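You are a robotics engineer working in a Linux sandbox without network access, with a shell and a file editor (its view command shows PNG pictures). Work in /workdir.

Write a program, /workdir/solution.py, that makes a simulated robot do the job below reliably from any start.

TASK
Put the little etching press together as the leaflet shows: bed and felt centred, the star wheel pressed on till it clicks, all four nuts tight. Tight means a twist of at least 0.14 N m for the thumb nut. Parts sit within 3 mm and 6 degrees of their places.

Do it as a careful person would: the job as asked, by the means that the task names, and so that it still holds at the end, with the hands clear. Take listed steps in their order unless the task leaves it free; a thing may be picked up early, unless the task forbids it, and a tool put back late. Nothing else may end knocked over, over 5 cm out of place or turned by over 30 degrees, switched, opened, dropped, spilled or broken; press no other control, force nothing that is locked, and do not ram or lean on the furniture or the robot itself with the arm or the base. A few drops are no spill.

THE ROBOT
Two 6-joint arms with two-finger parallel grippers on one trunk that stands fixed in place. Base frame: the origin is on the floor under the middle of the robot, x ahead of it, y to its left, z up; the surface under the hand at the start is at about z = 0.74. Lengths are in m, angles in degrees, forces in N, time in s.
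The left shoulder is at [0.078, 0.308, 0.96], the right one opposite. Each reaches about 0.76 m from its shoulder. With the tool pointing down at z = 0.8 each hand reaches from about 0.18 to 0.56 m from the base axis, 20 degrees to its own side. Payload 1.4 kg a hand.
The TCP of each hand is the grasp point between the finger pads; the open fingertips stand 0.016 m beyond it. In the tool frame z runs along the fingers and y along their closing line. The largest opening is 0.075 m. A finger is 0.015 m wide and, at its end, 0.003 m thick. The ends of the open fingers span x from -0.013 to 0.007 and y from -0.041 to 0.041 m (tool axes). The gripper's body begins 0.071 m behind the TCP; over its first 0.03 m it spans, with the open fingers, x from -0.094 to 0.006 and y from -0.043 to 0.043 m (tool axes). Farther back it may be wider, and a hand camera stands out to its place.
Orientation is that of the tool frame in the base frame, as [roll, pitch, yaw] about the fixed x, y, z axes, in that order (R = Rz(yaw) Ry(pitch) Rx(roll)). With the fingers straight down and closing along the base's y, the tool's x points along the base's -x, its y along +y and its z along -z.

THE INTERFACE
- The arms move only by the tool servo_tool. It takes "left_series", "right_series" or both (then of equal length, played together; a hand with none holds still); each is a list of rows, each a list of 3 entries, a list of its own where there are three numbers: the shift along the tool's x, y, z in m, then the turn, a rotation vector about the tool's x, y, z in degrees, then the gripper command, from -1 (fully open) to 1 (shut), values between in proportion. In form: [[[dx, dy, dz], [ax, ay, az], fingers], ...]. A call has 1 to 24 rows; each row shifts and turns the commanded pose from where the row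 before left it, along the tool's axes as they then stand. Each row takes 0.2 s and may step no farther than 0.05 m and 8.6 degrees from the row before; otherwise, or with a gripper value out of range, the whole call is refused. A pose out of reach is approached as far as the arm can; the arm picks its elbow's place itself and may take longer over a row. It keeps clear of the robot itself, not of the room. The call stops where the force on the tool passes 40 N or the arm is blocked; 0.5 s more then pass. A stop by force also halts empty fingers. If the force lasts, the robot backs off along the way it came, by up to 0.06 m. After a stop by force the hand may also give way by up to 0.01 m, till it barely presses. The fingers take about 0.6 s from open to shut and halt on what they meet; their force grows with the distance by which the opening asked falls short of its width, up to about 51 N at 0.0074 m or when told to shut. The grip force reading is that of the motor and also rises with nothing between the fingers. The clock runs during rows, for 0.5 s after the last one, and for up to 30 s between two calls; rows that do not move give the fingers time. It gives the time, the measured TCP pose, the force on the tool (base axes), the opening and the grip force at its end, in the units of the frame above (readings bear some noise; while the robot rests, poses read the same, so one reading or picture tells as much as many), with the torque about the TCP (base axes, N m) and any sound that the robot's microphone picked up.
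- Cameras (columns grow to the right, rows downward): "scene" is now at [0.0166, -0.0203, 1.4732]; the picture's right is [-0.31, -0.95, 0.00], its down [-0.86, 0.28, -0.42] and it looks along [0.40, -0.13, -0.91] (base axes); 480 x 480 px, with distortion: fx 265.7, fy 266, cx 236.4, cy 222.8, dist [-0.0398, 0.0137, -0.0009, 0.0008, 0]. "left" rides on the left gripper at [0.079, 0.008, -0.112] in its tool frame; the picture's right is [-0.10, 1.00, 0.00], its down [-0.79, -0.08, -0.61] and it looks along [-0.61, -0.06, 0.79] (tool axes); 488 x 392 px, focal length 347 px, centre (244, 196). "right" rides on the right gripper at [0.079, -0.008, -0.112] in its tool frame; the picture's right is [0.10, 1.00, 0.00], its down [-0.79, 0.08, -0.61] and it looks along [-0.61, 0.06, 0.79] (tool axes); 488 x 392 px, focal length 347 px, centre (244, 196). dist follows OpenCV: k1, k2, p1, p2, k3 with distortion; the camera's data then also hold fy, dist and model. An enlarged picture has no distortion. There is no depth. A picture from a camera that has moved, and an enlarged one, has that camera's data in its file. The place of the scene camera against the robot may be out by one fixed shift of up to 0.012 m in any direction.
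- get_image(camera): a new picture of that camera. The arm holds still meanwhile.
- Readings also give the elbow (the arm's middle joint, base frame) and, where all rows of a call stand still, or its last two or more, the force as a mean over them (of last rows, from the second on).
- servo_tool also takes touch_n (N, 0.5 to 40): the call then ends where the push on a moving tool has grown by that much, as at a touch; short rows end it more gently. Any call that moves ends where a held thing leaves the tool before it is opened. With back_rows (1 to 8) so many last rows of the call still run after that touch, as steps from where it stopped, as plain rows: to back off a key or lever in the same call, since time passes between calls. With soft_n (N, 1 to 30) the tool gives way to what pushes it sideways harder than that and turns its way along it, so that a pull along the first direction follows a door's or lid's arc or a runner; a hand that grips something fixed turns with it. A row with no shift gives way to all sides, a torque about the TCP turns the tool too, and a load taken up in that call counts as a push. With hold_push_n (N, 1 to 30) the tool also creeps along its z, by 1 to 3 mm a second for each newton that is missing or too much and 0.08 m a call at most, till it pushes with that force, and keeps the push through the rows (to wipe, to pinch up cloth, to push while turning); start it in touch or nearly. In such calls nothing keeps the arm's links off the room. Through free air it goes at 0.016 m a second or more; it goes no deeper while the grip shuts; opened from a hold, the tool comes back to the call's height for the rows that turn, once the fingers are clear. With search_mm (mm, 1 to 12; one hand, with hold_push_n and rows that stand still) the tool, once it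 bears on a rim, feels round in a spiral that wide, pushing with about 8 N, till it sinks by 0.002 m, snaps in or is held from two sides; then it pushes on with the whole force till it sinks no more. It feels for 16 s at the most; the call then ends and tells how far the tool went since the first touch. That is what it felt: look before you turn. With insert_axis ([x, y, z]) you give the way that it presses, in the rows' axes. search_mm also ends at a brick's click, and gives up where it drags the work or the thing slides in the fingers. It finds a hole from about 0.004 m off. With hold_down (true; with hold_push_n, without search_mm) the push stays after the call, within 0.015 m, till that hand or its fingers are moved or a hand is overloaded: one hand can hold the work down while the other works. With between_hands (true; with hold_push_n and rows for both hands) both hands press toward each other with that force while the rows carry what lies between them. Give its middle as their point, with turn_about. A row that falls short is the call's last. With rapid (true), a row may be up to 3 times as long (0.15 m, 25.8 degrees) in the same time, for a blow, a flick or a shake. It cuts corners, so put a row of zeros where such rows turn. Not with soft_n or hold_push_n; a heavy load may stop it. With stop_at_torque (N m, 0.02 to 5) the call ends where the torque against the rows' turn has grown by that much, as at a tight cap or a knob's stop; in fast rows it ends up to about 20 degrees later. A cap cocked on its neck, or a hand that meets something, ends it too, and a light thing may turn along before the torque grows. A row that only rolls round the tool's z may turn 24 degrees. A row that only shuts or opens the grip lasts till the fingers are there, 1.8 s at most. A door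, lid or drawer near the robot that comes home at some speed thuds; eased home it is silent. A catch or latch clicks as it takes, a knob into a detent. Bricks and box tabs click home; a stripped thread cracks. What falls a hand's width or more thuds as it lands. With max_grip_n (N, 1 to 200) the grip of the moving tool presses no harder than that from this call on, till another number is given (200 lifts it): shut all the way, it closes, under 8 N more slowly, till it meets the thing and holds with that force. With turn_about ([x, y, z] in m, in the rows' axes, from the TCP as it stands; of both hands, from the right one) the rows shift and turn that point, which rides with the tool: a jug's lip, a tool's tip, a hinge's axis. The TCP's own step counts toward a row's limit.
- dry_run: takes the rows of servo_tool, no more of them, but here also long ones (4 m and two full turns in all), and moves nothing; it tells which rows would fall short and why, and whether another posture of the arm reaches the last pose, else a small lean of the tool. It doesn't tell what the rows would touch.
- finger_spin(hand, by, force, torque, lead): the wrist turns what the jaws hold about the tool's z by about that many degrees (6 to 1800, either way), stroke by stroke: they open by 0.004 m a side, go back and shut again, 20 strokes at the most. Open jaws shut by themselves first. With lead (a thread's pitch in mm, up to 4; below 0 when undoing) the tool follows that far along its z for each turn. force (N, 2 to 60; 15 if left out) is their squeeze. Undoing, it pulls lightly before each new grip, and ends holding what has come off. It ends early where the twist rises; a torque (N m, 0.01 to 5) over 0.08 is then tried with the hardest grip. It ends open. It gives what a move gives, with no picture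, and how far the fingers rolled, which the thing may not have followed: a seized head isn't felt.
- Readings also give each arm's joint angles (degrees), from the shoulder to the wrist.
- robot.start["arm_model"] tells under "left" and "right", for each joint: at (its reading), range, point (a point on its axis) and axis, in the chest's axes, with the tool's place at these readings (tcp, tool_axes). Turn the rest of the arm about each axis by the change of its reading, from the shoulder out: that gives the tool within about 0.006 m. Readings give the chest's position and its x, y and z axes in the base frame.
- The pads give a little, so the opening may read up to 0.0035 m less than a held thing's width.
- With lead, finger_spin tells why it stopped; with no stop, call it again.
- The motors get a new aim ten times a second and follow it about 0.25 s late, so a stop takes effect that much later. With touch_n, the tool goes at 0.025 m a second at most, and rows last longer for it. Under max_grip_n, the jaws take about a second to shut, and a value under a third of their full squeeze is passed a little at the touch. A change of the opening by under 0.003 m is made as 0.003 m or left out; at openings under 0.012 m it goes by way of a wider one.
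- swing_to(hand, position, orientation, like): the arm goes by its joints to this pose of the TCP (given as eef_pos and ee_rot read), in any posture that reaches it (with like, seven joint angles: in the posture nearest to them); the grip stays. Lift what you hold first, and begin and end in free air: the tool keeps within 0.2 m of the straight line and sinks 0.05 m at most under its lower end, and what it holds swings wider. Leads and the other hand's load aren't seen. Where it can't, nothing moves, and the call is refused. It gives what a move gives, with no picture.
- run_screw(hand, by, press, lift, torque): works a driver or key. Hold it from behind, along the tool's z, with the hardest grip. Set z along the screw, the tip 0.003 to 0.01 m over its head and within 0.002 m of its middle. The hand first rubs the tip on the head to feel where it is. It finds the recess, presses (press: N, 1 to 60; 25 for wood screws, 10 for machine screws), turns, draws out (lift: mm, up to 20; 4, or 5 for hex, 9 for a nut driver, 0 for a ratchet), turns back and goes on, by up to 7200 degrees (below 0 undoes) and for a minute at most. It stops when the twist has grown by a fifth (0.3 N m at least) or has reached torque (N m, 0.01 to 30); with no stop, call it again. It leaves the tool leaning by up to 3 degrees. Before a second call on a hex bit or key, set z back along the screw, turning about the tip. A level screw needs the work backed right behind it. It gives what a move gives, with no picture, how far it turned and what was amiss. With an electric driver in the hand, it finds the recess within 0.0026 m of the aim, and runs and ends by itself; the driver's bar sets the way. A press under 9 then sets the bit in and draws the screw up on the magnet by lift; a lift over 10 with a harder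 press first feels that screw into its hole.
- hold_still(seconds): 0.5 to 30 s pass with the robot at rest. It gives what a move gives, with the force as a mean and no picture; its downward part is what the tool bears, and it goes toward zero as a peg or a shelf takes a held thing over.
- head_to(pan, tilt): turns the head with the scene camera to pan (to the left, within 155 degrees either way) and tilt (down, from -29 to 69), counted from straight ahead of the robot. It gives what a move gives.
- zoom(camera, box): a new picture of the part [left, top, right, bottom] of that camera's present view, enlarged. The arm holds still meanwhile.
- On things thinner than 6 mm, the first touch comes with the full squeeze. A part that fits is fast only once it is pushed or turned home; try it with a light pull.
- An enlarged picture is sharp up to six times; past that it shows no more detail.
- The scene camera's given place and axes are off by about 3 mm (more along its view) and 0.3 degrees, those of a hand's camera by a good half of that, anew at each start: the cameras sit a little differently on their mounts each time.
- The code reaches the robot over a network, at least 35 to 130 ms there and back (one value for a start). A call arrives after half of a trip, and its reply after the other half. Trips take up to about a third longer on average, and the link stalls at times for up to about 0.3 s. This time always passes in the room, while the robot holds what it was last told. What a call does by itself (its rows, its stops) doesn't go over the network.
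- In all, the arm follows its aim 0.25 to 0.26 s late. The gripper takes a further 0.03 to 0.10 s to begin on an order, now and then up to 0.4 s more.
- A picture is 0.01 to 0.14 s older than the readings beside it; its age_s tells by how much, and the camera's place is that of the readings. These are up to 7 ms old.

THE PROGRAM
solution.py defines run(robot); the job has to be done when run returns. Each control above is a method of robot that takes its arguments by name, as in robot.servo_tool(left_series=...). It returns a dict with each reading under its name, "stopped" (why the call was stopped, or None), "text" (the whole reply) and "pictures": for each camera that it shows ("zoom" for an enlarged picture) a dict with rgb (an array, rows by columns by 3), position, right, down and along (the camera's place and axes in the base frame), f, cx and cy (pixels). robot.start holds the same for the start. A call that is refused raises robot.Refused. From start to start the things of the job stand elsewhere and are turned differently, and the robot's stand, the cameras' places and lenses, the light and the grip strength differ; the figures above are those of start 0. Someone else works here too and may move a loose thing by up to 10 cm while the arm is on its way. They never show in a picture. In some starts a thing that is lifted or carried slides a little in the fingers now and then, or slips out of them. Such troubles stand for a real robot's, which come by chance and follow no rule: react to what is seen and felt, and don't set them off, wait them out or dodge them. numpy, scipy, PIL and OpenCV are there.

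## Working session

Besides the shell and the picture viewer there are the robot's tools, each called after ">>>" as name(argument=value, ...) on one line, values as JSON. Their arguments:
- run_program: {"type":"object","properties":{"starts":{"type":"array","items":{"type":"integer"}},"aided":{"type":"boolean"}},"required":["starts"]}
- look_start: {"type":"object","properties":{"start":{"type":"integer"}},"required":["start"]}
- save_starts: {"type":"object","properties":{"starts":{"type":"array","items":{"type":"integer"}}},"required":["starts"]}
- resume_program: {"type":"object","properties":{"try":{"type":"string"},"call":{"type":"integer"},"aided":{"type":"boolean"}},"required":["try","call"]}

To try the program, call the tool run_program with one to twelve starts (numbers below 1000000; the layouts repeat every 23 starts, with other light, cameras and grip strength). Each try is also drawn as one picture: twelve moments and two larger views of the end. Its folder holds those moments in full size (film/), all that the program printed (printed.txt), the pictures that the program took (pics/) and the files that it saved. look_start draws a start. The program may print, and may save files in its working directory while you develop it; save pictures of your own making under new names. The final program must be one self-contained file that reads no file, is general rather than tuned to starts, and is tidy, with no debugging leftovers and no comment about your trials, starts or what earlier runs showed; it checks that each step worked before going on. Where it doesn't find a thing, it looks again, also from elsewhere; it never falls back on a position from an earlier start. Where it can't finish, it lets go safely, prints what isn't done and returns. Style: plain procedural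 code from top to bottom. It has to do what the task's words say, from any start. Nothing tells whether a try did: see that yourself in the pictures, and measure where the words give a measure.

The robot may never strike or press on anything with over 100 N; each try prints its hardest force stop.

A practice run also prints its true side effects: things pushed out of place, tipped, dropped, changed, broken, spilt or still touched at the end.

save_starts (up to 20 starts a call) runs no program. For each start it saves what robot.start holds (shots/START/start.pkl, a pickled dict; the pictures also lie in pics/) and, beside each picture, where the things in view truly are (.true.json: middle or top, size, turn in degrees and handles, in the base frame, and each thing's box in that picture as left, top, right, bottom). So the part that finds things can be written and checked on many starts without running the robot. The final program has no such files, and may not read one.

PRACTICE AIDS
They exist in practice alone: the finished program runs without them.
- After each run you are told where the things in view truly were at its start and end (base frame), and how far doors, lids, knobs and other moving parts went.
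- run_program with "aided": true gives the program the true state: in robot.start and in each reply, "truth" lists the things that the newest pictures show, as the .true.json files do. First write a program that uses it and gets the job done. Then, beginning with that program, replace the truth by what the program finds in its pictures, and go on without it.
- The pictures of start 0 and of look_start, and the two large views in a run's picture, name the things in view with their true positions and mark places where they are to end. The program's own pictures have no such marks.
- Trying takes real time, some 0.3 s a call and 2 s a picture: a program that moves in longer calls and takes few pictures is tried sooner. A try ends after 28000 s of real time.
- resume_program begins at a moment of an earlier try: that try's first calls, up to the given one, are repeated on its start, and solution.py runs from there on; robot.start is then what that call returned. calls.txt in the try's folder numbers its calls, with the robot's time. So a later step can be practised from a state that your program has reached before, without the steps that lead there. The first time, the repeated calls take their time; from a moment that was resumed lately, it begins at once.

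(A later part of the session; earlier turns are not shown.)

```bash
cd /workdir; grep -E "^\[" runs/042_start88/printed.txt | awk -F'[][ ]' '($2>=1046 && $2<=1129)' | grep -vE "checkpoint|stops so far" | grep -vE "see \w+ (cheek|bridge|drive)" | cut -c1-130 | head -120; ls runs/042_start88/pics | head -5; ls runs/042_start88/pics | wc -l; head -c 600 shots/0/pics/000_scene.true.json
```

```text
[1048 t1964]    see left base True 0.71 n185 s2.4 [-1.   0.8  0.6 -0.1 -0.   0.2] 
[1048 t1964]    see left felt True 0.86 n193 s1.0 [-0.  -0.1 -0.3  0.  -0.2 -0.1] 
[1048 t1964]    see left bed True 0.80 n194 s1.7 [ 2.8  0.  -4.6  0.4 -1.   0.2] 
[1048 t1964] measure True bed miss [-2.2  0.5  2.2 -0.  -0.8 -0.4] in hand  
[1050 t1970] centre [[2.2, -0.5, 0.0], [4.8, -0.2, 0.0]]
[1054 t1979]    see left bed True 0.85 n50 s0.6 [-1.4  0.1  0.9 -0.1 -0.2 -0.1] 
[1055 t1982]    slide left miss [-1.7  0.   0.3 -0.4  0.2 -0.2] F [0.8 0.1 1.3]
[1056 t1984] arrive [-1.1 -0.9 -0.2 -0.2  0.3 -0.1] 
[1057 t1984]    see left bed True 0.79 n129 s1.7 [ 0.1 -0.8  1.7 -0.1  1.3  0.2] 
[1058 t1986] arrive [ 0.5 -0.2 -0.6 -0.1 -0.5  0.2] 
[1059 t1988]    slide left miss [-0.3  0.1  1.4 -0.   0.3 -0. ] F [ 0.3 -0.2  1.9]
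[1061 t1990]    see left base True 0.74 n199 s2.1 [-0.8 -2.6  1.   0.1  0.  -0.3] 
[1061 t1990]    see left felt True 0.75 n55 s2.6 [ 2.3 -1.8 -1.1 -0.4 -2.8 -8.9] 
[1061 t1990]    see left bed True 0.68 n111 s1.7 [ 0.5  1.  -0.2 -0.2  0.1 -0.2] 
[1062 t1990]    see scene base True 0.73 n76 s1.5 [-2.1  0.   4.3  0.  -0.1  0.1] 
[1062 t1990]    see scene felt False 0.44 n28 s1.0 [ 3.1  1.2 -5.7 -0.1  0.   0.3] 
[1062 t1990]    see scene bed True 0.80 n66 s0.6 [-1.8 -0.8  2.6  0.   0.  -0.1] 
[1062 t1990] measure True bed miss [-2.8  1.1  0.5 -0.   0.3 -0.3] in hand  
[1063 t1993]    slide left miss [ 0.7 -0.2 -0.2  0.1 -0.  -0.2] F [-4.5  1.9  2. ]
[1064 t1993]    see left base True 0.76 n199 s2.0 [ 0.   0.2  0.2  0.1  0.1 -0.1] 
[1064 t1993]    see left felt True 0.74 n55 s1.6 [-0.  -4.1  1.   0.3 -0.7  0.7] 
[1064 t1993]    see left bed True 0.68 n108 s1.1 [ 0.3 -0.3 -0.  -0.1 -0.   0.2] 
[1065 t1993]    see scene base True 0.80 n60 s0.7 [-2.3 -0.7  3.9  0.  -0.1  0. ] 
[1065 t1993]    see scene felt False 0.00 n0  
[1065 t1993]    see scene bed True 0.81 n65 s1.1 [-2.  -1.1  2.6  0.   0.  -0.3] 
[1065 t1993] measure True bed miss [-0.6  1.5  0.5 -0.1  0.3 -0.3] in hand  
[1066 t1995]    slide left miss [ 0.1  1.6 -0.4  0.1  0.  -0. ] F [-1.6 -1.7  0.2]
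[1067 t1995]    see left base True 0.75 n194 s1.9 [-0.5 -0.1  0.4 -0.   0.1 -0.1] 
[1067 t1995]    see left felt True 0.74 n55 s1.2 [ 0.7  0.6  0.1 -0.1  0.  -0.3] 
[1067 t1995]    see left bed True 0.65 n109 s1.0 [ 0.5 -0.1  0.1 -0.1  0.   0. ] 
[1068 t1995]    see scene base True 0.79 n61 s0.6 [-2.2 -0.7  3.5  0.  -0.1 -0. ] 
[1068 t1995]    see scene felt False 0.00 n0  
[1068 t1995]    see scene bed True 0.80 n65 s0.4 [-1.7 -0.6  2.3  0.   0.  -0.1] 
[1068 t1995] measure True bed miss [ 0.4  1.5  0.4 -0.1  0.3 -0.3] in hand  
[1069 t1997]    slide left miss [-1.5  0.4 -0.3  0.1  0.  -0. ] F [-1.7 -4.6  0.7]
[1070 t1997]    see left base True 0.75 n188 s3.8 [-0.1 -0.2  0.8 -0.1  0.2  0.1] 
[1070 t1997]    see left felt True 0.75 n54 s2.0 [ 1.7  1.5 -0.1 -0.   0.  -0. ] 
[1070 t1997]    see left bed True 0.70 n114 s3.0 [-3.6 -6.9  0.7 -0.8 -0.6 -4.5] 
[1071 t1997]    see scene base True 0.71 n80 s2.2 [-2.3 -1.3  3.2  0.1 -0.1 -0.2] 
[1071 t1997]    see scene felt False 0.00 n0  
[1071 t1997]    see scene bed True 0.82 n82 s1.9 [ 3.4  1.6 -6.   3.9  0.5  6.1] 
[1071 t1997] measure True bed miss [-1.3 -2.1 -1.2  3.1 -1.6 -2.7] in hand  
[1072 t2000]    slide left miss [-1.   1.5 -0.3  0.6  0.2  0.4] F [ 0.6 -4.8  0.2]
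[1073 t2000]    see left base True 0.70 n183 s1.1 [-0.8 -0.1  0.2 -0.  -0.   0. ] 
[1073 t2000]    see left felt True 0.83 n35 s3.0 [ 0.9 -4.6 -0.3  0.   0.7  9.3] 
[1073 t2000]    see left bed False 0.69 n111 s7.2 [-2.2  3.7  0.5 -3.5 -0.4 -2. ] 
[1074 t2000]    see scene base True 0.72 n95 s1.8 [-2.6 -1.2  4.1  0.1 -0.1 -0.2] 
[1074 t2000]    see scene felt True 0.83 n66 s1.4 [-3.9  0.7  0.8  0.3  3.6  1.4] 
[1074 t2000]    see scene bed True 0.78 n100 s2.1 [  7.3   2.5 -15.    0.8  -2.9  -0.7] 
[1074 t2000] measure True bed miss [-2.6 -1.2  0.1  2.9 -4.7 -2.1] in hand  
[1077 t2007]    slide left miss [-1.6  1.   1.3  0.3  0.3 -0. ] F [ 0.9  0.4 -1.2]
[1080 t2014]    see scene base True 0.72 n493 s3.4 [-3.9 -1.5  6.8 -0.3  0.1 -0.3] 
[1080 t2014]    see scene felt True 0.84 n243 s1.8 [-4.3 -0.8 -0.4  0.5 -3.   0.5] 
[1080 t2014]    see scene bed True 0.79 n304 s1.8 [ 2.2  4.2 -1.9 -4.2  3.5 -1.4] 
[1080 t2014] measure True bed miss [-1.3  2.  -0.7 -0.1 -0.2 -0.8] in hand  
[1083 t2022]    see left base True 0.73 n169 s2.7 [-3.  -1.   1.2 -0.3  0.3  0.9] 
[1083 t2022]    see left felt True 0.86 n184 s0.7 [ 0.9  0.5  1.4  0.  -0.2 -0.8] 
[1083 t2022]    see left bed True 0.84 n114 s3.9 [-4.  -0.9 -9.4 -1.5  5.9 -0.9] 
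[1083 t2022] measure True bed miss [-5.8  1.8  7.5 -0.   5.9  0.5] in hand  
[1085 t2029] centre [[5.8, -1.8, 0.0], [-0.9, -1.4, 0.0]]
[1089 t2038]    see left bed True 0.80 n157 s3.2 [ 8.6  1.3  5.4  0.3 -4.8 -0.4] 
[1090 t2040]    slide left miss [-0.1 -0.2  2.9  0.1 -0.3 -0.4] F [ 2.3 -1.4 -1.5]
[1091 t2042] arrive [ 0.9 -0.4  1.9 -0.3  0.2  0.2] 
[1092 t2042]    see left bed True 0.68 n169 s5.4 [-0.1 -3.   2.   0.2 -1.2 -0.6] 
[1093 t2044] arrive [ 0.8  0.4  0.4 -0.1 -0.1  0.1] 
[1094 t2046]    slide left miss [ 0.5 -0.7 -1.3 -0.5 -0.1 -0. ] F [-3.   0.3  7.7]
[1096 t2048]    see left base True 0.76 n211 s1.2 [-1.  -0.6  0.4  0.1  0.  -0.1] 
[1096 t2048]    see left felt True 0.85 n99 s2.2 [ 1.6 -0.   0.  -0.   0.3 -0.6] 
[1096 t2048]    see left bed True 0.84 n97 s2.5 [ 0.9  1.1  0.   0.4 -0.1 -0.3] 
[1097 t2048]    see scene base True 0.79 n104 s2.0 [-4.9 -2.7  8.7  0.1 -0.1 -0. ] 
[1097 t2048]    see scene felt False 0.00 n0  
[1097 t2048]    see scene bed False 0.00 n0  
[1097 t2048] measure True bed miss [ 2.4  0.9  0.6 -0.8  0.1  1.4] in hand  
[1098 t2050]    slide left miss [-0.8 -0.4 -0.1 -0.  -0.   0.1] F [-0.9 -0.7  7.9]
[1099 t2050]    see left base True 0.76 n206 s1.6 [-1.6 -1.7  0.7 -0.   0.  -0. ] 
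[1099 t2050]    see left felt True 0.83 n100 s1.9 [ 1.9  0.9 -0.4 -0.   0.2 -0.5] 
[1099 t2050]    see left bed True 0.84 n102 s2.1 [ 1.   0.9  0.2  0.3 -0.1 -0.3] 
[1100 t2050]    see scene base True 0.79 n99 s1.6 [-4.7 -1.5  8.9  0.  -0.1 -0.1] 
[1100 t2050]    see scene felt False 0.00 n0  
[1100 t2050]    see scene bed False 0.00 n0  
[1100 t2050] measure True bed miss [ 2.4  0.6  0.5 -0.6 -0.1  1.6] in hand  
[1101 t2052]    slide left miss [-1.1 -0.5 -0.3 -0.   0.2  0. ] F [ 1.2 -0.6  5.6]
[1102 t2052]    see left base True 0.75 n206 s3.4 [-1.5 -1.1  0.6 -0.   0.   0. ] 
[1102 t2052]    see left felt True 0.81 n99 s1.0 [ 0.7  0.3 -0.3  0.   0.1 -0.2] 
[1102 t2052]    see left bed True 0.84 n104 s1.3 [-0.   0.3  0.2  0.2 -0.1 -0. ] 
[1103 t2052]    see scene base True 0.81 n92 s1.6 [-5.3 -1.5  9.4  0.  -0.1 -0. ] 
[1103 t2052]    see scene felt False 0.00 n0  
[1103 t2052]    see scene bed False 0.00 n0  
[1103 t2052] measure True bed miss [ 2.3  0.6  0.3 -0.5 -0.2  1.6] in hand  
[1104 t2053]    slide left miss [-1.3 -0.5 -0.  -0.1  0.3 -0.1] F [0.8 0.1 4.3]
[1105 t2053]    see left base True 0.75 n203 s3.4 [-1.4 -1.   0.6 -0.   0.   0. ] 
[1105 t2053]    see left felt True 0.83 n98 s0.8 [ 0.5  0.3 -0.3 -0.   0.1  0. ] 
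[1105 t2053]    see left bed True 0.84 n98 s0.8 [-0.2  0.   0.1  0.1 -0.  -0. ] 
[1106 t2053]    see scene base True 0.82 n85 s1.5 [-5.3 -1.6  9.2  0.  -0.1 -0. ] 
[1106 t2053]    see scene felt False 0.00 n0  
[1106 t2053]    see scene bed False 0.00 n0  
[1106 t2053] measure True bed miss [ 2.2  0.4  0.2 -0.5 -0.3  1.6] in hand  
[1107 t2055]    slide left miss [-1.3 -0.3  0.  -0.   0.2 -0.2] F [2.2 0.7 4.1]
[1108 t2055]    see left base True 0.75 n201 s2.5 [-1.6 -0.8  0.4 -0.   0.   0. ] 
[1108 t2055]    see left felt True 0.82 n91 s1.6 [-0.1  0.5 -0.4 -0.1  0.1  0.2] 
[1108 t2055]    see left bed True 0.83 n97 s0.9 [-0.6  0.2  0.   0.1 -0.1  0.1] 
[1109 t2055]    see scene base True 0.82 n85 s1.3 [-5.4 -1.6  9.1  0.  -0.1 -0. ] 
[1109 t2055]    see scene felt False 0.00 n0  
[1109 t2055]    see scene bed False 0.00 n0  
[1109 t2055] measure True bed miss [ 1.7  0.3  0.2 -0.5 -0.4  1.5] in hand  
[1110 t2057]    slide left miss [-0.7  0.2 -0.3  0.   0.2 -0.2] F [ 2.  -0.1  3.6]
[1111 t2057]    see left base True 0.79 n193 s2.6 [-1.4 -0.8  0.6 -0.   0.1 -0. ] 
[1111 t2057]    see left felt True 0.82 n115 s1.6 [ 0.6  0.8 -0.  -0.1  0.1  0.2] 
[1111 t2057]    see left bed True 0.83 n98 s1.3 [-0.5  0.4  0.4 -0.  -0.1  0.2] 
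[1112 t2057]    see scene base True 0.82 n85 s1.3 [-5.5 -1.7  9.2  0.  -0.1 -0. ] 
[1112 t2057]    see scene felt False 0.00 n0  
[1112 t2057]    see scene bed False 0.00 n0  
[1112 t2057] measure True bed miss [ 1.9  0.1  0.1 -0.5 -0.5  1.4] in hand  
[1113 t2059]    slide left miss [-0.9  0.5 -0.  -0.   0.2 -0.2] F [3.9 0.1 1.9]
[1114 t2059]    see left base True 0.77 n187 s3.3 [-1.3 -1.   0.6 -0.   0.   0.1] 
[1114 t2059]    see left felt True 0.82 n105 s1.3 [-0.2  0.6 -0.  -0.   0.   0.2] 
[1114 t2059]    see left bed True 0.83 n98 s1.2 [-1.   0.3  0.3 -0.  -0.1  0.1] 
[1115 t2059]    see scene base True 0.82 n83 s1.3 [-5.4 -1.7  9.1  0.  -0.1 -0.1] 
[1115 t2059]    see scene felt False 0.00 n0  
[1115 t2059]    see scene bed False 0.00 n0  
000_left.json
000_left.png
000_right.json
000_right.png
000_scene.json
900
{"time_s": 0.0, "things": [{"name": "press base", "centre": [0.382, -0.159, 0.817], "size": [0.21, 0.102, 0.155], "yaw": -4.0, "tilt": 0, "foot_top_z": [0.74, 0.895], "box": [220, 169, 269, 242]}, {"name": "side cheek", "centre": [0.555, 0.17, 0.805], "size": [0.078, 0.016, 0.112], "yaw": -90.0, "tilt": 0, "foot_top_z": [0.749, 0.86], "box": [102, 163, 142, 194]}, {"name": "pressure block", "centre": [0.381, 0.218, 0.763], "size": [0.02, 0.023, 0.028], "yaw": 144.0, "tilt": 0, "foot_top_z": [0.749, 0.777], "box": [114, 234, 126, 245]}, {"name": "bridge bar", "centre": [0.475, 0.17, 0.762], "si
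```

```bash
cd /workdir; cat src/50*
```

```text
# ---------------------------------------------------------------- fitting models to pictures

NOTHING = Record(score=0.0, amount=0.0, surprise=0.0)
ROLLER_PLAY = np.array([0.4, 1, 0.5, 0.3, 0.3, 0.35])


def pixels(view, points):
    """Where points given in the camera's frame lie in a view."""
    return points[..., :2] / np.maximum(points[..., 2:], 1) * view.f + view.centre


def make_view(camera, rgb, f, centre):
    return Record(camera=camera, rgb=rgb, f=f, centre=np.array(centre), size=np.array(rgb.shape[1::-1]),
                  smooth=cv2.GaussianBlur(rgb.astype(np.float32), (0, 0), 0.8))


def zoom(camera, low, high, most=6):
    """An enlarged view of at least this box of the camera's picture."""
    share = np.clip(((high - low) / camera.size).max(), 1 / most, 1)
    half = camera.size * share / 2
    middle = np.clip((low + high) / 2, half, camera.size - half)
    box_ = np.r_[middle - half, middle + half].clip(0, np.tile(camera.size, 2))
    picture = world.robot.zoom(camera=camera.name, box=box_.tolist())['pictures']['zoom']
    if camera.on is not None:
        note_joints(camera.on, solve(camera.on, camera_reading(picture) @ inverse(camera.given)))
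    return make_view(camera, picture['rgb'], picture['f'], (picture['cx'], picture['cy']))


def plain_pixels(camera, points):
    """Where points of the room lie in a camera's own picture, with the lens's distortion."""
    seen = apply(inverse(where(camera)), points)
    flat = (seen[:, :2] / np.maximum(seen[:, 2:], 1)).clip(-1.2, 1.2)
    r2 = (flat ** 2).sum(1, keepdims=True)
    return flat * (1 + camera.barrel[0] * r2 + camera.barrel[1] * r2 ** 2) * camera.f + camera.centre


def zoom_on(camera, points, margin=8.0):
    """An enlarged view of points of the room, with a margin in mm around them."""
    uv = plain_pixels(camera, points)
    pad = margin * camera.f / norm(points - spot(where(camera))).min()
    return zoom(camera, (uv.min(0) - pad).clip(0, camera.size), (uv.max(0) + pad).clip(0, camera.size),
                6 if camera.on is None else 4)


def screens(part, view):
    """All that may hide a part from a camera: shapes, their poses and how much to shrink them by."""
    things = [(board.shape, where(board), 2.5) for board in world.boards]
    things += [(body.shape, where(body), 0.12) for body in world.parts if body is not part and body.found]
    things += [(gripper_shape(round(arm.opening), arm is not view.camera.on), arm.tool, -0.6) for arm in world.arms]
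    return things + [(limb, T, 0) for arm in world.arms for limb, T in limbs(arm, true_joints(arm))]


def in_sight(points, eye, things):
    """Which points of the room none of the things hides from eye."""
    clear = np.ones(len(points), bool)
    if not len(points):
        return clear
    middle = points.mean(0)
    spread, way = norm(points - middle).max(), unit(middle - eye)
    for shape, T, slack in things:
        centre = spot(T, (shape.low + shape.high) / 2) - eye
        off = norm(centre - way * np.clip(centre @ way, 0, norm(middle - eye)))
        if off < spread + norm(shape.high - shape.low) / 2 and clear.any():
            back = inverse(T)
            clear[clear] = ~hidden(shape, apply(back, points[clear]), spot(back, eye), slack)
    return clear


def edge_samples(shape, T, view, C, things):
    """The visible edge points of a shape at T from a camera at C, with their pixels, normals and weights."""
    eye = spot(inverse(T), spot(C))
    points, tangents = outline(shape, eye)
    M = inverse(C) @ T
    seen = apply(M, points)
    uv = pixels(view, seen)
    keep = np.flatnonzero((seen[:, 2] > 20) & ((uv > 3) & (uv < view.size - 4)).all(1))
    keep = keep[~hidden(shape, points[keep], eye)]
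    keep = keep[in_sight(apply(T, points[keep]), spot(C), things)]
    way = (pixels(view, apply(M, points[keep] + 0.1 * tangents[keep])) - uv[keep]) * 10
    return Record(points=points[keep], uv=uv[keep], normals=unit(way)[:, ::-1] * [-1, 1],
                  weights=np.minimum(1, norm(way) * shape.step / 3))


def edge_slopes(samples, T, view, C):
    """How far each sample moves along its normal for a nudge of the shape."""
    room = apply(T, samples.points)
    seen = apply(inverse(C), room)
    slope = np.c_[samples.normals, -(samples.normals * seen[:, :2]).sum(1) / seen[:, 2]] * view.f / seen[:, 2:]
    slope = slope @ C[:3, :3].T
    return np.c_[slope, np.cross(room - spot(T), slope) * RAD], pixels(view, seen)


def nearby_edges(view, samples, reach):
    """The four strongest edges of the picture along each sample's normal: their offsets and strengths (0 to 1)."""
    steps = np.arange(-reach - 2, reach + 3, dtype=np.float32)
    profile = 0
    for aside in (-1.5, 0, 1.5):
        start = samples.uv - 0.5 + samples.normals[:, ::-1] * [aside, -aside]
        grid = (start[:, None] + samples.normals[:, None] * steps[:, None]).astype(np.float32)
        profile = profile + cv2.remap(view.smooth, grid, None, cv2.INTER_LINEAR, borderMode=cv2.BORDER_REPLICATE)
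    slope = norm(profile[:, 2:] - profile[:, :-2]) / 6
    a, b, c = slope[:, :-2], slope[:, 1:-1], slope[:, 2:]
    peaks = np.where((b > a) & (b >= c), b, 0)
    offsets = (steps[2:-2] + 0.5 * (a - c) / np.minimum(a - 2 * b + c, -1e-6)) * (peaks > 0)
    best = np.argsort(-peaks, axis=1)[:, :4]
    peaks = np.take_along_axis(peaks, best, 1)
    return np.take_along_axis(offsets, best, 1), peaks ** 2 / (peaks ** 2 + 4.0 ** 2)


def likely_shifts(view, samples, reach, count):
    """The shifts (pixels) within reach at which the samples lie best on edges of their own direction."""
    low = (samples.uv.min(0) - reach - 4).clip(0).astype(int) // 2 * 2
    high = np.minimum(samples.uv.max(0) + reach + 4, view.size).astype(int) // 2 * 2
    small = cv2.resize(view.smooth[low[1]:high[1], low[0]:high[0]], None, fx=0.5, fy=0.5, interpolation=cv2.INTER_AREA)
    gx, gy = cv2.Sobel(small, -1, 1, 0) / 8, cv2.Sobel(small, -1, 0, 1) / 8
    r = int(reach / 2)
    bins = np.round(np.arctan2(samples.normals[:, 1], samples.normals[:, 0]) / np.pi * 8).astype(int) % 8
    cells = np.round((samples.uv - low) / 2 - 0.5).astype(int)
    votes = np.zeros((2 * r + 1, 2 * r + 1), np.float32)
    for b in np.unique(bins):
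        c, s = np.cos(b * np.pi / 8), np.sin(b * np.pi / 8)
        head_on, aside = ((gx * c + gy * s) ** 2).sum(2), ((gy * c - gx * s) ** 2).sum(2)
        match = cv2.GaussianBlur((head_on / (head_on + 4 * aside + 25)).astype(np.float32), (0, 0), 1)
        match = cv2.copyMakeBorder(match, r, r + 2, r, r + 2, cv2.BORDER_CONSTANT, value=0.1)
        for (u, v), weight in zip(cells[bins == b], samples.weights[bins == b]):
            votes += weight * match[v:v + 2 * r + 1, u:u + 2 * r + 1]
    peaks = np.argwhere(votes == cv2.dilate(votes, np.ones((5, 5), np.uint8)))
    return (peaks[np.argsort(-votes[tuple(peaks.T)])[:count], ::-1] - r) * 2.0


def settle(shape, T, step, view, C, things, prior, doubt):
    """Refine the nudge that lays a shape on the picture's edges, from about doubt pixels off."""
    stages = [(20, (8, 6, 4, 3)), (10, (3, 2.5, 2, 1.5)), (5, (1.5, 1, 1, 0.8))]
    for reach, widths in stages[0 if doubt > 3.5 else 1:]:
        samples = edge_samples(shape, nudge(T, step), view, C, things)
        if samples.weights.sum() < 8:
            return NOTHING
        offsets, strengths = nearby_edges(view, samples, reach)
        for width in np.repeat(widths, 2):
            J, uv = edge_slopes(samples, nudge(T, step), view, C)
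            misses = offsets - ((uv - samples.uv) * samples.normals).sum(1, keepdims=True)
            shares = strengths * np.exp(-0.5 * (misses / width) ** 2)
            shares /= shares.sum(1, keepdims=True) + 0.15
            information = J.T @ (J * (shares.sum(1) * samples.weights / width ** 2)[:, None])
            pull = J.T @ ((shares * misses).sum(1) * samples.weights / width ** 2) + information @ step
            step = np.linalg.solve(information + prior, pull)
    amount = samples.weights.sum()
    return Record(score=shares.sum(1) @ samples.weights / amount, amount=amount, step=step, information=information,
                  pull=pull, surprise=np.sqrt(step @ prior @ step), T=nudge(T, step))


def fit(shape, T, cov, view, things, tries=3):
    """The best fit of a shape expected at T with the covariance cov; its score runs from 0 to about 0.85."""
    C = where(view.camera)
    samples = edge_samples(shape, T, view, C, things)
    if samples.weights.sum() < 8:
        return NOTHING
    cov = cov + 1e-4 * np.eye(6)
    prior = np.linalg.inv(cov)
    J = edge_slopes(samples, T, view, C)[0]
    doubt = np.sqrt(np.percentile(((J @ cov) * J).sum(1), 90))
    starts = [np.zeros(6)]
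    if doubt > 3.5:
        shifts = likely_shifts(view, samples, min(3 * doubt, 150), tries)
        starts = [np.linalg.solve(J.T @ J / 100 + prior, J.T @ (samples.normals @ s) / 100) for s in shifts]
    fits = [settle(shape, T, step, view, C, things, prior, doubt) for step in starts]
    return max(fits, key=lambda found: found.score and found.score - 0.002 * found.surprise ** 2)


def relative_sway(thing, camera, point):
    return sway(thing, point) - sway(camera, point)


def fit_error(part, view, rough=0.0):
    """The covariance of what even the best fit of a part gets wrong; it is largest along the line of sight."""
    way = spot(where(part), (part.shape.low + part.shape.high) / 2) - spot(where(view.camera))
    blur = 0.08 + 0.0005 * norm(way)
    cov = np.diag(six(blur + 4 * rough, 0.1 + 25 * blur / part.shape.radius + rough) ** 2)
    cov[:3, :3] += np.outer(way, way) * ((0.006 if view.camera.on else 0.025) + 1.2 * blur / part.shape.radius) ** 2
    return cov


def learn(part, view, found):
    """Update the filter with a fit; say whether the change was small enough to be taken at its word."""
    rough = 0.1 * max(norm(found.step[3:]), norm(found.step[:3]) / 5) * (view.camera.on is not None)
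    rough *= rough > 0.2
    damp = np.linalg.inv(np.eye(6) + found.information @ fit_error(part, view, rough))
    absorb(relative_sway(part, view.camera, spot(where(part))), damp @ found.information, damp @ found.pull)
    return not rough


def try_fit(part, view, extra=np.zeros(6)):
    """Fit a part where it is expected, with extra standard deviations allowed for its pose."""
    T = where(part)
    H = relative_sway(part, view.camera, spot(T))
    R = both(where(part.on))
    cov = H @ world.cov @ H.T + R @ spread(part, extra) @ R.T + fit_error(part, view) / 2
    no_spin = np.eye(6) - np.outer(*2 * [np.r_[0 * Z, T[:3, 1]]]) * (part.kind in ROLLERS)
    return fit(part.shape, T, no_spin @ cov @ no_spin, view, screens(part, view))


def mover(part):
    """What has moved if a part is not where it was: the whole press, if the part is held fast in it."""
    return world.base if part.seated and part.kind == 'cheek' else part


def slack_of(part):
    """How much a part may have moved unnoticed."""
    if part.on is None and part is world.base:
        return six((5, 0.01), (0.01, 4))
    if part.seated and part.kind in ('bridge', 'nut', 'block'):
        return six((0.4, 1.5), 3)
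    if part.seated and part.kind in ROLLERS:
        return 1.5 * ROLLER_PLAY
    return six(3, 8) if is_arm(part.on) else six((6, 1.5), (2, 8)) if part.on is None else six(2.5, 4)


def follow_load(part, view, least):
    """See whether a part in the fingers has turned far about their line; if that fits better than least, take it."""
    cov, things = np.diag(six(2, 3) ** 2), screens(part, view)
    poses = part.on.tool @ shift(PINCH) @ turn(Y, np.arange(-63, 64, 6)) @ shift(-PINCH) @ part.T
    best = max((fit(part.shape, T, cov, view, things, 2) for T in poses), key=lambda found: found.score * (found.amount > 60))
    if best.score > least and best.amount > 60:
        restart(part, best.T, six(2, 3), part.on)


def sight(part, view, least=0.5):
    """Fit a part to a view and, if it is there or has moved just a little, learn from it."""
    found = try_fit(part, view)
    in_other_hand = is_arm(part.on) and part.on is not view.camera.on
    if is_arm(part.on) and not in_other_hand and found.amount > 60 and found.score < least:
        follow_load(part, view, max(0.58, try_fit(part, view, slack_of(part)).score + 0.05))
        found = try_fit(part, view)
    if found.amount > 45 and not in_other_hand and (found.score < 0.74 or found.surprise > 3.5):
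        slack = slack_of(mover(part))
        moved = try_fit(part, view, slack)
        better = moved.score > max(least + 0.08, found.score + (0.05 if found.surprise < 3.5 else -0.01))
        better &= moved.surprise < 3.5 or part.kind in LAYERS or not part.seated
        if better and (part.on is not None or part is world.base or colour_share(part, moved.T, view) > 0.35):
            loosen(mover(part), slack)
            found = moved
    part.last = found
    if found.score < least or found.surprise > (6 if found.amount > 45 else 3) or found.amount < 25:
        return False
    for _ in range(2):
        if found.score < least or learn(part, view, found):
            break
        found = try_fit(part, view)
    return True


def look(camera, parts, points=None, margin=8.0):
    """Take an enlarged picture of some parts (or of the points given) and return those that were seen in it."""
    if points is None:
        points = np.concatenate([apply(where(part), part.shape.corners) for part in parts])
    H = relative_sway(parts[0], camera, points.mean(0))
    view = zoom_on(camera, points, margin + 2 * np.sqrt(np.diag(H @ world.cov @ H.T)[:3].max()))
    world.view = view
    return [part for part in parts if sight(part, view)]
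```

```bash
cd /workdir; ls; wc -l src/*; diff -r src src_041 | head -200
```

```text
L.sh
S.sh
build.py
dev
ed.py
lint.py
mon.sh
mont.py
pics
runs
shots
solution.py
src
src_033
src_037
src_038
src_040
src_041
start0
   214 src/10_geometry.py
   116 src/20_parts.py
    66 src/30_arm.py
   185 src/40_filter.py
   261 src/50_vision.py
   379 src/55_find.py
   330 src/60_motion.py
   204 src/65_survey.py
   257 src/70_grasp.py
   205 src/72_stance.py
   298 src/75_skills.py
   155 src/80_base.py
   290 src/85_seat.py
   274 src/87_fasten.py
    64 src/90_job.py
  3298 total
diff -r src/65_survey.py src_041/65_survey.py
18c18
<                                         twists=[], drags=[], tight=False))
---
>                                         twist=0.0, drags=[], tight=False))
diff -r src/85_seat.py src_041/85_seat.py
204,205c204
<     play = 5 if part.kind == 'nut' and height < 5 else 2.2
<     return deep and aside < play and norm(miss[3:]) < dict(bridge=9, nut=9, wheel=6).get(part.kind, 4)
---
>     return deep and aside < 2.2 and norm(miss[3:]) < dict(bridge=9, nut=9, wheel=6).get(part.kind, 4)
219c218
<     part.seated, part.number, part.twists, part.tight = False, None, [], False
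---
>     part.seated, part.number, part.twist, part.tight = False, None, 0.0, False
diff -r src/87_fasten.py src_041/87_fasten.py
140d139
<         restart(nut, where(world.base) @ nudge(nut.T, seat_miss(nut, seat) * [1, 1, 0, 1, 1, 0]), six(1.5, (2, 10)), world.base)
157,158c156,157
<     nut.twists = nut.twists[-9:] + [twist - np.clip(np.median(nut.drags or [0.09]), 0.03, 0.25)]
<     nut.tight = sum(twist > TIGHT for twist in nut.twists) > 1
---
>     twist -= np.clip(np.median(nut.drags or [0.09]), 0.03, 0.25)
>     nut.twist, nut.tight = twist, min(nut.twist, twist) > TIGHT
161,166c160
< def last_twist(nut):
<     """The greatest of a nut's last twists, for the twist dips where the fingers ride over its corners."""
<     return max(nut.twists[-3:], default=0)
< 
< 
< def turn_nut(nut, stroke, level, squeeze):
---
> def turn_nut(nut, stroke, level):
170,171d163
<     if norm(between(arm.tool, at_nut(nut, stroke))[:3]) > 9:
<         raise Trouble('the fingers have caught on a nut')
175,176c167,168
<         step = 7 if last_twist(nut) > SNUG else 26 if nut_height(nut) < 4.2 else 150
<         goal = turned + step if turned + step < stroke.angle - 4 else stroke.angle
---
>         step = 8 if nut.twist > TIGHT else 15 if nut.twist > SNUG else 30 if nut_height(nut) < 4.2 else 150
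>         goal = min(turned + step, stroke.angle)
178c170
<         stopped = follow(arm, tools, lead, max_grip_n=squeeze, stop_at_torque=MOST_TWIST)
---
>         stopped = follow(arm, tools, lead, max_grip_n=32, stop_at_torque=MOST_TWIST)
197c189
<     return nut_height(nut) < level or nut_height(nut) < 5 and last_twist(nut) > SNUG
---
>     return nut_height(nut) < level or nut_height(nut) < 5 and nut.twist > SNUG
204c196
<     nut.tight, nut.twists = False, [last_twist(nut)]
---
>     nut.tight = False
211,212c203
<         slipping = count > 0 and np.median(nut.twists) > SNUG
<         turned = turn_nut(nut, stroke, level, 42 if slipping else 32)
---
>         turned = turn_nut(nut, stroke, level)
```

```bash
cd /workdir; cat src/87*
```

```text
# ---------------------------------------------------------------- the wheel and the nuts

NUT_WIDTH, NUT_OPENING, PITCH = 23.2, 32.0, 1.0

# The twists (N m) beyond the joints' own drag from which a nut counts as snug and as tight, and the most to give it.
SNUG, TIGHT, MOST_TWIST = 0.08, 0.2, 0.5


def hold_down(arm, aims):
    """Press the base onto the table with an empty hand, clear of the other one's aims; False if it cannot get there."""
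    B, second = where(world.base), shapes_of(other(arm)) + [(gripper_shape(22), T) for T in aims]
    costs = brace_costs(arm, B) + crowding(inverse(B) @ other(arm).tool[None])[:, 0] / 2
    some = cheapest(costs, 60)
    tools = B @ braces().tools[some]
    shapes = [(gripper_shape(0), tools)] + limbs(arm, solve(arm, tools))[1:]
    room = np.min([clearance(shape, poses, second, 30) for shape, poses in shapes], axis=0)
    for i in cheapest(np.where(room > 8, costs[some] + (30 - room) / 3, np.inf), 1):
        set_fingers(arm, 0, max_grip_n=15)
        travel(arm, lifted(tools[i], 40))
        look(arm.camera, [world.base] + parts_of('cheek'))
        for height in (25, 7):
            steer(arm, lifted(where(world.base) @ braces().tools[some[i]], height), 1.5)
        slide(arm, lifted(arm.tool, -10), 3, touch_n=8)
        servo([(arm, [arm.aim] * 8)], hold_push_n=25, hold_down=True)
        return True
    return False


def press(arm, most):
    """Push the wheel along its shaft, harder and harder until it clicks, and ease off again.

    Each joint is given its share of the push, so that the soft wrist keeps its angles and the wheel stays straight.
    """
    wrist, start, trim = STIFFNESS < 1, arm.read, np.zeros(6)
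    for push in np.arange(6, most + 1, 4):
        trim += 0.8 * (start - arm.read)
        aim = np.where(wrist, start + trim, arm.read) + push * push_lead(arm, arm.read, where(world.base))
        poses = in_rows(arm, [forward(arm, aim)])
        stopped = servo([(arm, poses + poses[-1:] * 2)])
        log('press', push, stopped, 'F', arm.force, 'T', arm.torque, 'moved', (arm.read - start).round(1), 'lead', (aim - arm.read).round(1), between(forward(arm, start), forward(arm, arm.read)).round(1))
        if stopped or world.clicked or norm(spot(forward(arm, arm.read)) - spot(forward(arm, start))) > 25:
            break
    slack = np.where(wrist, start, arm.read - 0.3 * push * push_lead(arm, arm.read, where(world.base)))
    servo([(arm, in_rows(arm, forward(arm, np.linspace(solve(arm, arm.aim), slack, 10)[1:])))])


def press_home(arm, seat):
    """Press the wheel on until it clicks, with the other hand holding the base down if a light push does not do."""
    for most in (16, 42, 42):
        if world.clicked:
            return
        lead = push_lead(arm, arm.read, where(world.base))
        aims = forward(arm, true_joints(arm) + np.array([[12], [24], [36]]) * lead)
        braced = most > 20 and hold_down(other(arm), aims)
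        before = arm.tool
        press(arm, most)
        moved = between(before, arm.tool) * [1, 1, 0, 0, 0, 1]
        if braced:
            relax(other(arm))
            withdraw(other(arm))
            park(other(arm))
        if norm(moved[:2]) > 9:
            world.base.T = flat(nudge(before, moved) @ inverse(before) @ world.base.T)
        loosen(world.base, six((2 + norm(moved[:2]) / 4, 0.01), (0.01, 1 + abs(moved[5]))))
        after_contact(arm, seat)


def press_again(wheel):
    """Take hold of the wheel on its shaft and press it home."""
    B, T = where(world.base), where(wheel)
    options = [pick for arm in world.arms for pick in picks(arm, wheel, T, grasps('wheel').costs, 100)]
    costs = np.array([pick.own + work_cost(pick.arm, 'wheel', B, inverse(B) @ T @ pick.hold[None])[0] for pick in options])
    for i in cheapest(costs, 1):
        if grip(wheel, options[i]):
            wheel.seated, seat = False, SEATS['wheel'][0] @ symmetries('wheel', True)
            seat = seat[(seat[:, :3, :3] * (inverse(B) @ T)[:3, :3]).sum((1, 2)).argmax()]
            press_home(options[i].arm, seat)
            release(options[i].arm, Record(seat=seat, number=0))


def round_rod(number, tool, angles):
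    """The poses of a tool that turns a nut down its rod by these angles."""
    axis = where(world.base) @ SEATS['nut'][number]
    return axis @ shift(-PITCH / 360 * angles[:, None] * Z) @ turn(Z, -angles) @ inverse(axis) @ tool


def start_thread(arm, number):
    """Turn the nut in the hand onto its rod, and try with a light pull whether its thread has caught."""
    tools = round_rod(number, lifted(arm.tool, -1), np.arange(1, 21) * 7.5)
    free = np.minimum(leeway(arm, tools), leeway(arm, lifted(tools, 25))) > 3
    free &= room_along(arm, solve(arm, tools), 3, False) > 1
    follow(arm, tools[:max(np.r_[free, False].argmin(), 6)])
    relax(arm)
    before, aim = arm.tool, arm.aim
    slide(arm, lifted(before, 9), 3, touch_n=9)
    rise = spot(arm.tool, PINCH)[2] - spot(before, PINCH)[2]
    log('pull', round(rise, 1), arm.force, between(before, arm.tool).round(1))
    if rise < 4.5:
        servo([(arm, in_rows(arm, [aim]))])
    return rise < 4.5


def stroke_for(nut):
    """The best stroke on a nut: the arm, its tool's first pose in the base's frame and the angle."""
    way, B, best = ways('nut', nut.number), where(world.base), Record(cost=np.inf)
    options = list(itertools.product(world.arms, (30, 60, 90, 120, 150)))
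    costs = np.array([work_cost(arm, 'nut', B, way.tools, angle) + 500 / angle for arm, angle in options])
    costs += grasps('nut').costs[way.index] + way.costs / 2
    for k in np.argsort(costs.min(1)):
        arm, angle = options[k]
        for i in cheapest(costs[k], 150):
            if costs[k, i] < best.cost - 0.5:
                tools = B @ about_rod(way.tools[i], np.arange(0, angle + 1, 15))
                room = room_cost(tools, np.full(len(tools), NUT_WIDTH + 2), obstacles(arm, [nut]), [10 * Z]).max()
                best = min(best, Record(cost=costs[k, i] + room, arm=arm, tool=way.tools[i], angle=angle),
                           key=lambda stroke: stroke.cost)
    if best.cost == np.inf:
        raise Trouble('no way to turn a nut')
    return best


def nut_height(nut):
    return height_over(nut, SEATS['nut'][nut.number])


def at_nut(nut, stroke, angles=0.0):
    """The poses of the tool, so far into a stroke, at a nut as it is seen now."""
    return where(world.base) @ shift(spot(nut.T) - spot(SEATS['nut'][nut.number])) @ about_rod(stroke.tool, angles)


def reach_nut(nut, stroke):
    """Bring the open fingers round a nut on its rod."""
    arm, seat = stroke.arm, SEATS['nut'][nut.number]
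    use(arm)
    set_fingers(arm, NUT_OPENING)
    travel(arm, hover_above(arm, at_nut(nut, stroke), NUT_OPENING))
    if not measure(nut, seat, [arm.camera]):
        restart(nut, where(world.base) @ nudge(nut.T, seat_miss(nut, seat) * [1, 1, 0, 1, 1, 0]), six(1.5, (2, 10)), world.base)
        if not second_look(arm, nut, seat):
            unseat(nut)
            nut.found = False
            raise Trouble('a nut has gone from its rod')
        travel(arm, hover_above(arm, at_nut(nut, stroke), NUT_OPENING))
    steer(arm, lifted(at_nut(nut, stroke), 17), 1.5, 1)
    look(arm.camera, [nut])
    steer(arm, lifted(at_nut(nut, stroke), 14), 1.2)
    if feel_toward(arm, at_nut(nut, stroke), 3):
        raise Trouble('the fingers do not get round a nut')


def note_twist(nut, twist):
    """Take in the twist read after a turn; while the nut is still high on its rod, that is the joints' drag."""
    if nut_height(nut) > 5:
        nut.drags.append(twist)
    nut.twists = nut.twists[-9:] + [twist - np.clip(np.median(nut.drags or [0.09]), 0.03, 0.25)]
    nut.tight = sum(twist > TIGHT for twist in nut.twists) > 1


def last_twist(nut):
    """The greatest of a nut's last twists, for the twist dips where the fingers ride over its corners."""
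    return max(nut.twists[-3:], default=0)


def turn_nut(nut, stroke, level, squeeze):
    """Grip a nut and turn it, in smaller steps as its twist grows, till the stroke ends or it is far enough."""
    arm, turned = stroke.arm, 0
    steer(arm, at_nut(nut, stroke), 1.5, 1)
    if norm(between(arm.tool, at_nut(nut, stroke))[:3]) > 9:
        raise Trouble('the fingers have caught on a nut')
    start, lead = arm.tool, between(forward(arm, arm.read), arm.aim)
    arm.fingers = 1.0
    while turned < stroke.angle and not (turned and far_enough(nut, level)):
        step = 7 if last_twist(nut) > SNUG else 26 if nut_height(nut) < 4.2 else 150
        goal = turned + step if turned + step < stroke.angle - 4 else stroke.angle
        tools = round_rod(nut.number, start, np.linspace(turned, goal, int((goal - turned) / 7.6) + 2)[1:])
        stopped = follow(arm, tools, lead, max_grip_n=squeeze, stop_at_torque=MOST_TWIST)
        miss = between(tools[-1], arm.tool)
        log('stroke', nut.number, 'STOP' if stopped else '-', goal, arm.torque, arm.force, f'open {arm.opening:.1f}', miss.round(1), f'h {nut_height(nut):.2f}')
        if arm.opening < NUT_WIDTH - 4 or norm(miss[:3]) > 8 and not stopped or stopped and 'torque' not in stopped:
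            set_fingers(arm, NUT_OPENING)
            raise Trouble('a stroke on a nut went astray')
        note_twist(nut, MOST_TWIST if stopped else arm.torque[2])
        turned = goal - max(miss[5], 0) * bool(stopped)
        if stopped:
            break
    nut.T = nudge(nut.T, -turned * np.r_[PITCH / 360 * Z, Z])
    loosen(nut, six((0.1, 0.3), (0.3, 8)))
    return turned


def far_enough(nut, level):
    """Whether a nut is down to a level (mm over its seat) or snug; with no level, whether it is tight."""
    if level is None:
        return nut.tight
    return nut_height(nut) < level or nut_height(nut) < 5 and last_twist(nut) > SNUG


def screw(number, level):
    """Turn the nut on a rod, stroke by stroke, down to a level or (None) tight."""
    mount('nut')
    nut = next(nut for nut in parts_of('nut') if nut.number == number)
    nut.tight, nut.twists = False, [last_twist(nut)]
    if far_enough(nut, level):
        return
    stroke = stroke_for(nut)
    arm = stroke.arm
    reach_nut(nut, stroke)
    for count in range(3000 // stroke.angle):
        slipping = count > 0 and np.median(nut.twists) > SNUG
        turned = turn_nut(nut, stroke, level, 42 if slipping else 32)
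        if far_enough(nut, level):
            break
        arm.fingers = fingers_for(NUT_OPENING)
        follow(arm, at_nut(nut, stroke, np.linspace(turned, 0, int(turned / 8) + 2)))
        if count % 2 == 0:
            look(arm.camera, [nut])
    relax(arm)
    set_fingers(arm, NUT_OPENING)
    withdraw(arm)
    if not far_enough(nut, level):
        raise Trouble('a nut turns without coming down')


def off_centre():
    """How far the bed and the felt are from the middle of the press, in the base's axes."""
    return np.array([spot(part.T) * [1, 1, 0] for part in mounted() if part.kind in LAYERS])


def watch_bed(moved, mm):
    """Allow for the bed and the felt having moved by about so much, give or take so many mm along the press."""
    for part in mounted():
        if part.kind in LAYERS:
            part.T = shift(moved * [1, 1, 0]) @ part.T
            loosen(part, np.array([1, 0.3, 0.05, 0.05, 0.05, 0.2]) * mm)


def slide_bed(bed, pick):
    """Take the bed by its sides, and slide it to the middle by sight."""
    arm = pick.arm
    if not reach_for(bed, pick):
        return
    set_fingers(arm, 0, max_grip_n=25)
    moved, stopped = 0 * Z, None
    for _ in range(8):
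        watch_bed(moved, 1.5)
        measure(bed, SEATS['bed'][0], [arm.camera, world.scene])
        miss, axes, before = -off_centre().mean(0), where(world.base)[:3, :3], spot(arm.tool)
        if norm(miss) < 0.7 or stopped:
            break
        stopped = slide(arm, shift(axes @ miss) @ arm.tool, 1, touch_n=14)
        moved = axes.T @ (spot(arm.tool) - before)
    relax(arm)
    set_fingers(arm, pick.width + 9)
    withdraw(arm)


def centre_bed(within):
    """Look whether the bed and the felt are still in the middle, and slide them back there if not."""
    bed = parts_of('bed')[0]
    for count in range(4):
        watch_bed(0 * Z, 2)
        for arm in world.arms:
            park(arm)
        measure(bed, SEATS['bed'][0], [world.scene])
        any(second_look(arm, bed, SEATS['bed'][0]) for arm in world.arms[::1 if spot(where(bed))[1] > 0 else -1])
        log('centre', off_centre().round(1).tolist())
        if norm(off_centre()).max() < within + 0.4 * count or norm(off_centre().mean(0)) < 0.8 or count == 3:
            return
        options = [pick for arm in world.arms for pick in picks(arm, bed, where(bed), grasps('bed').costs)]
        if not options:
            raise Trouble('no way to take hold of the bed')
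        slide_bed(bed, min(options, key=lambda pick: pick.cost))
```

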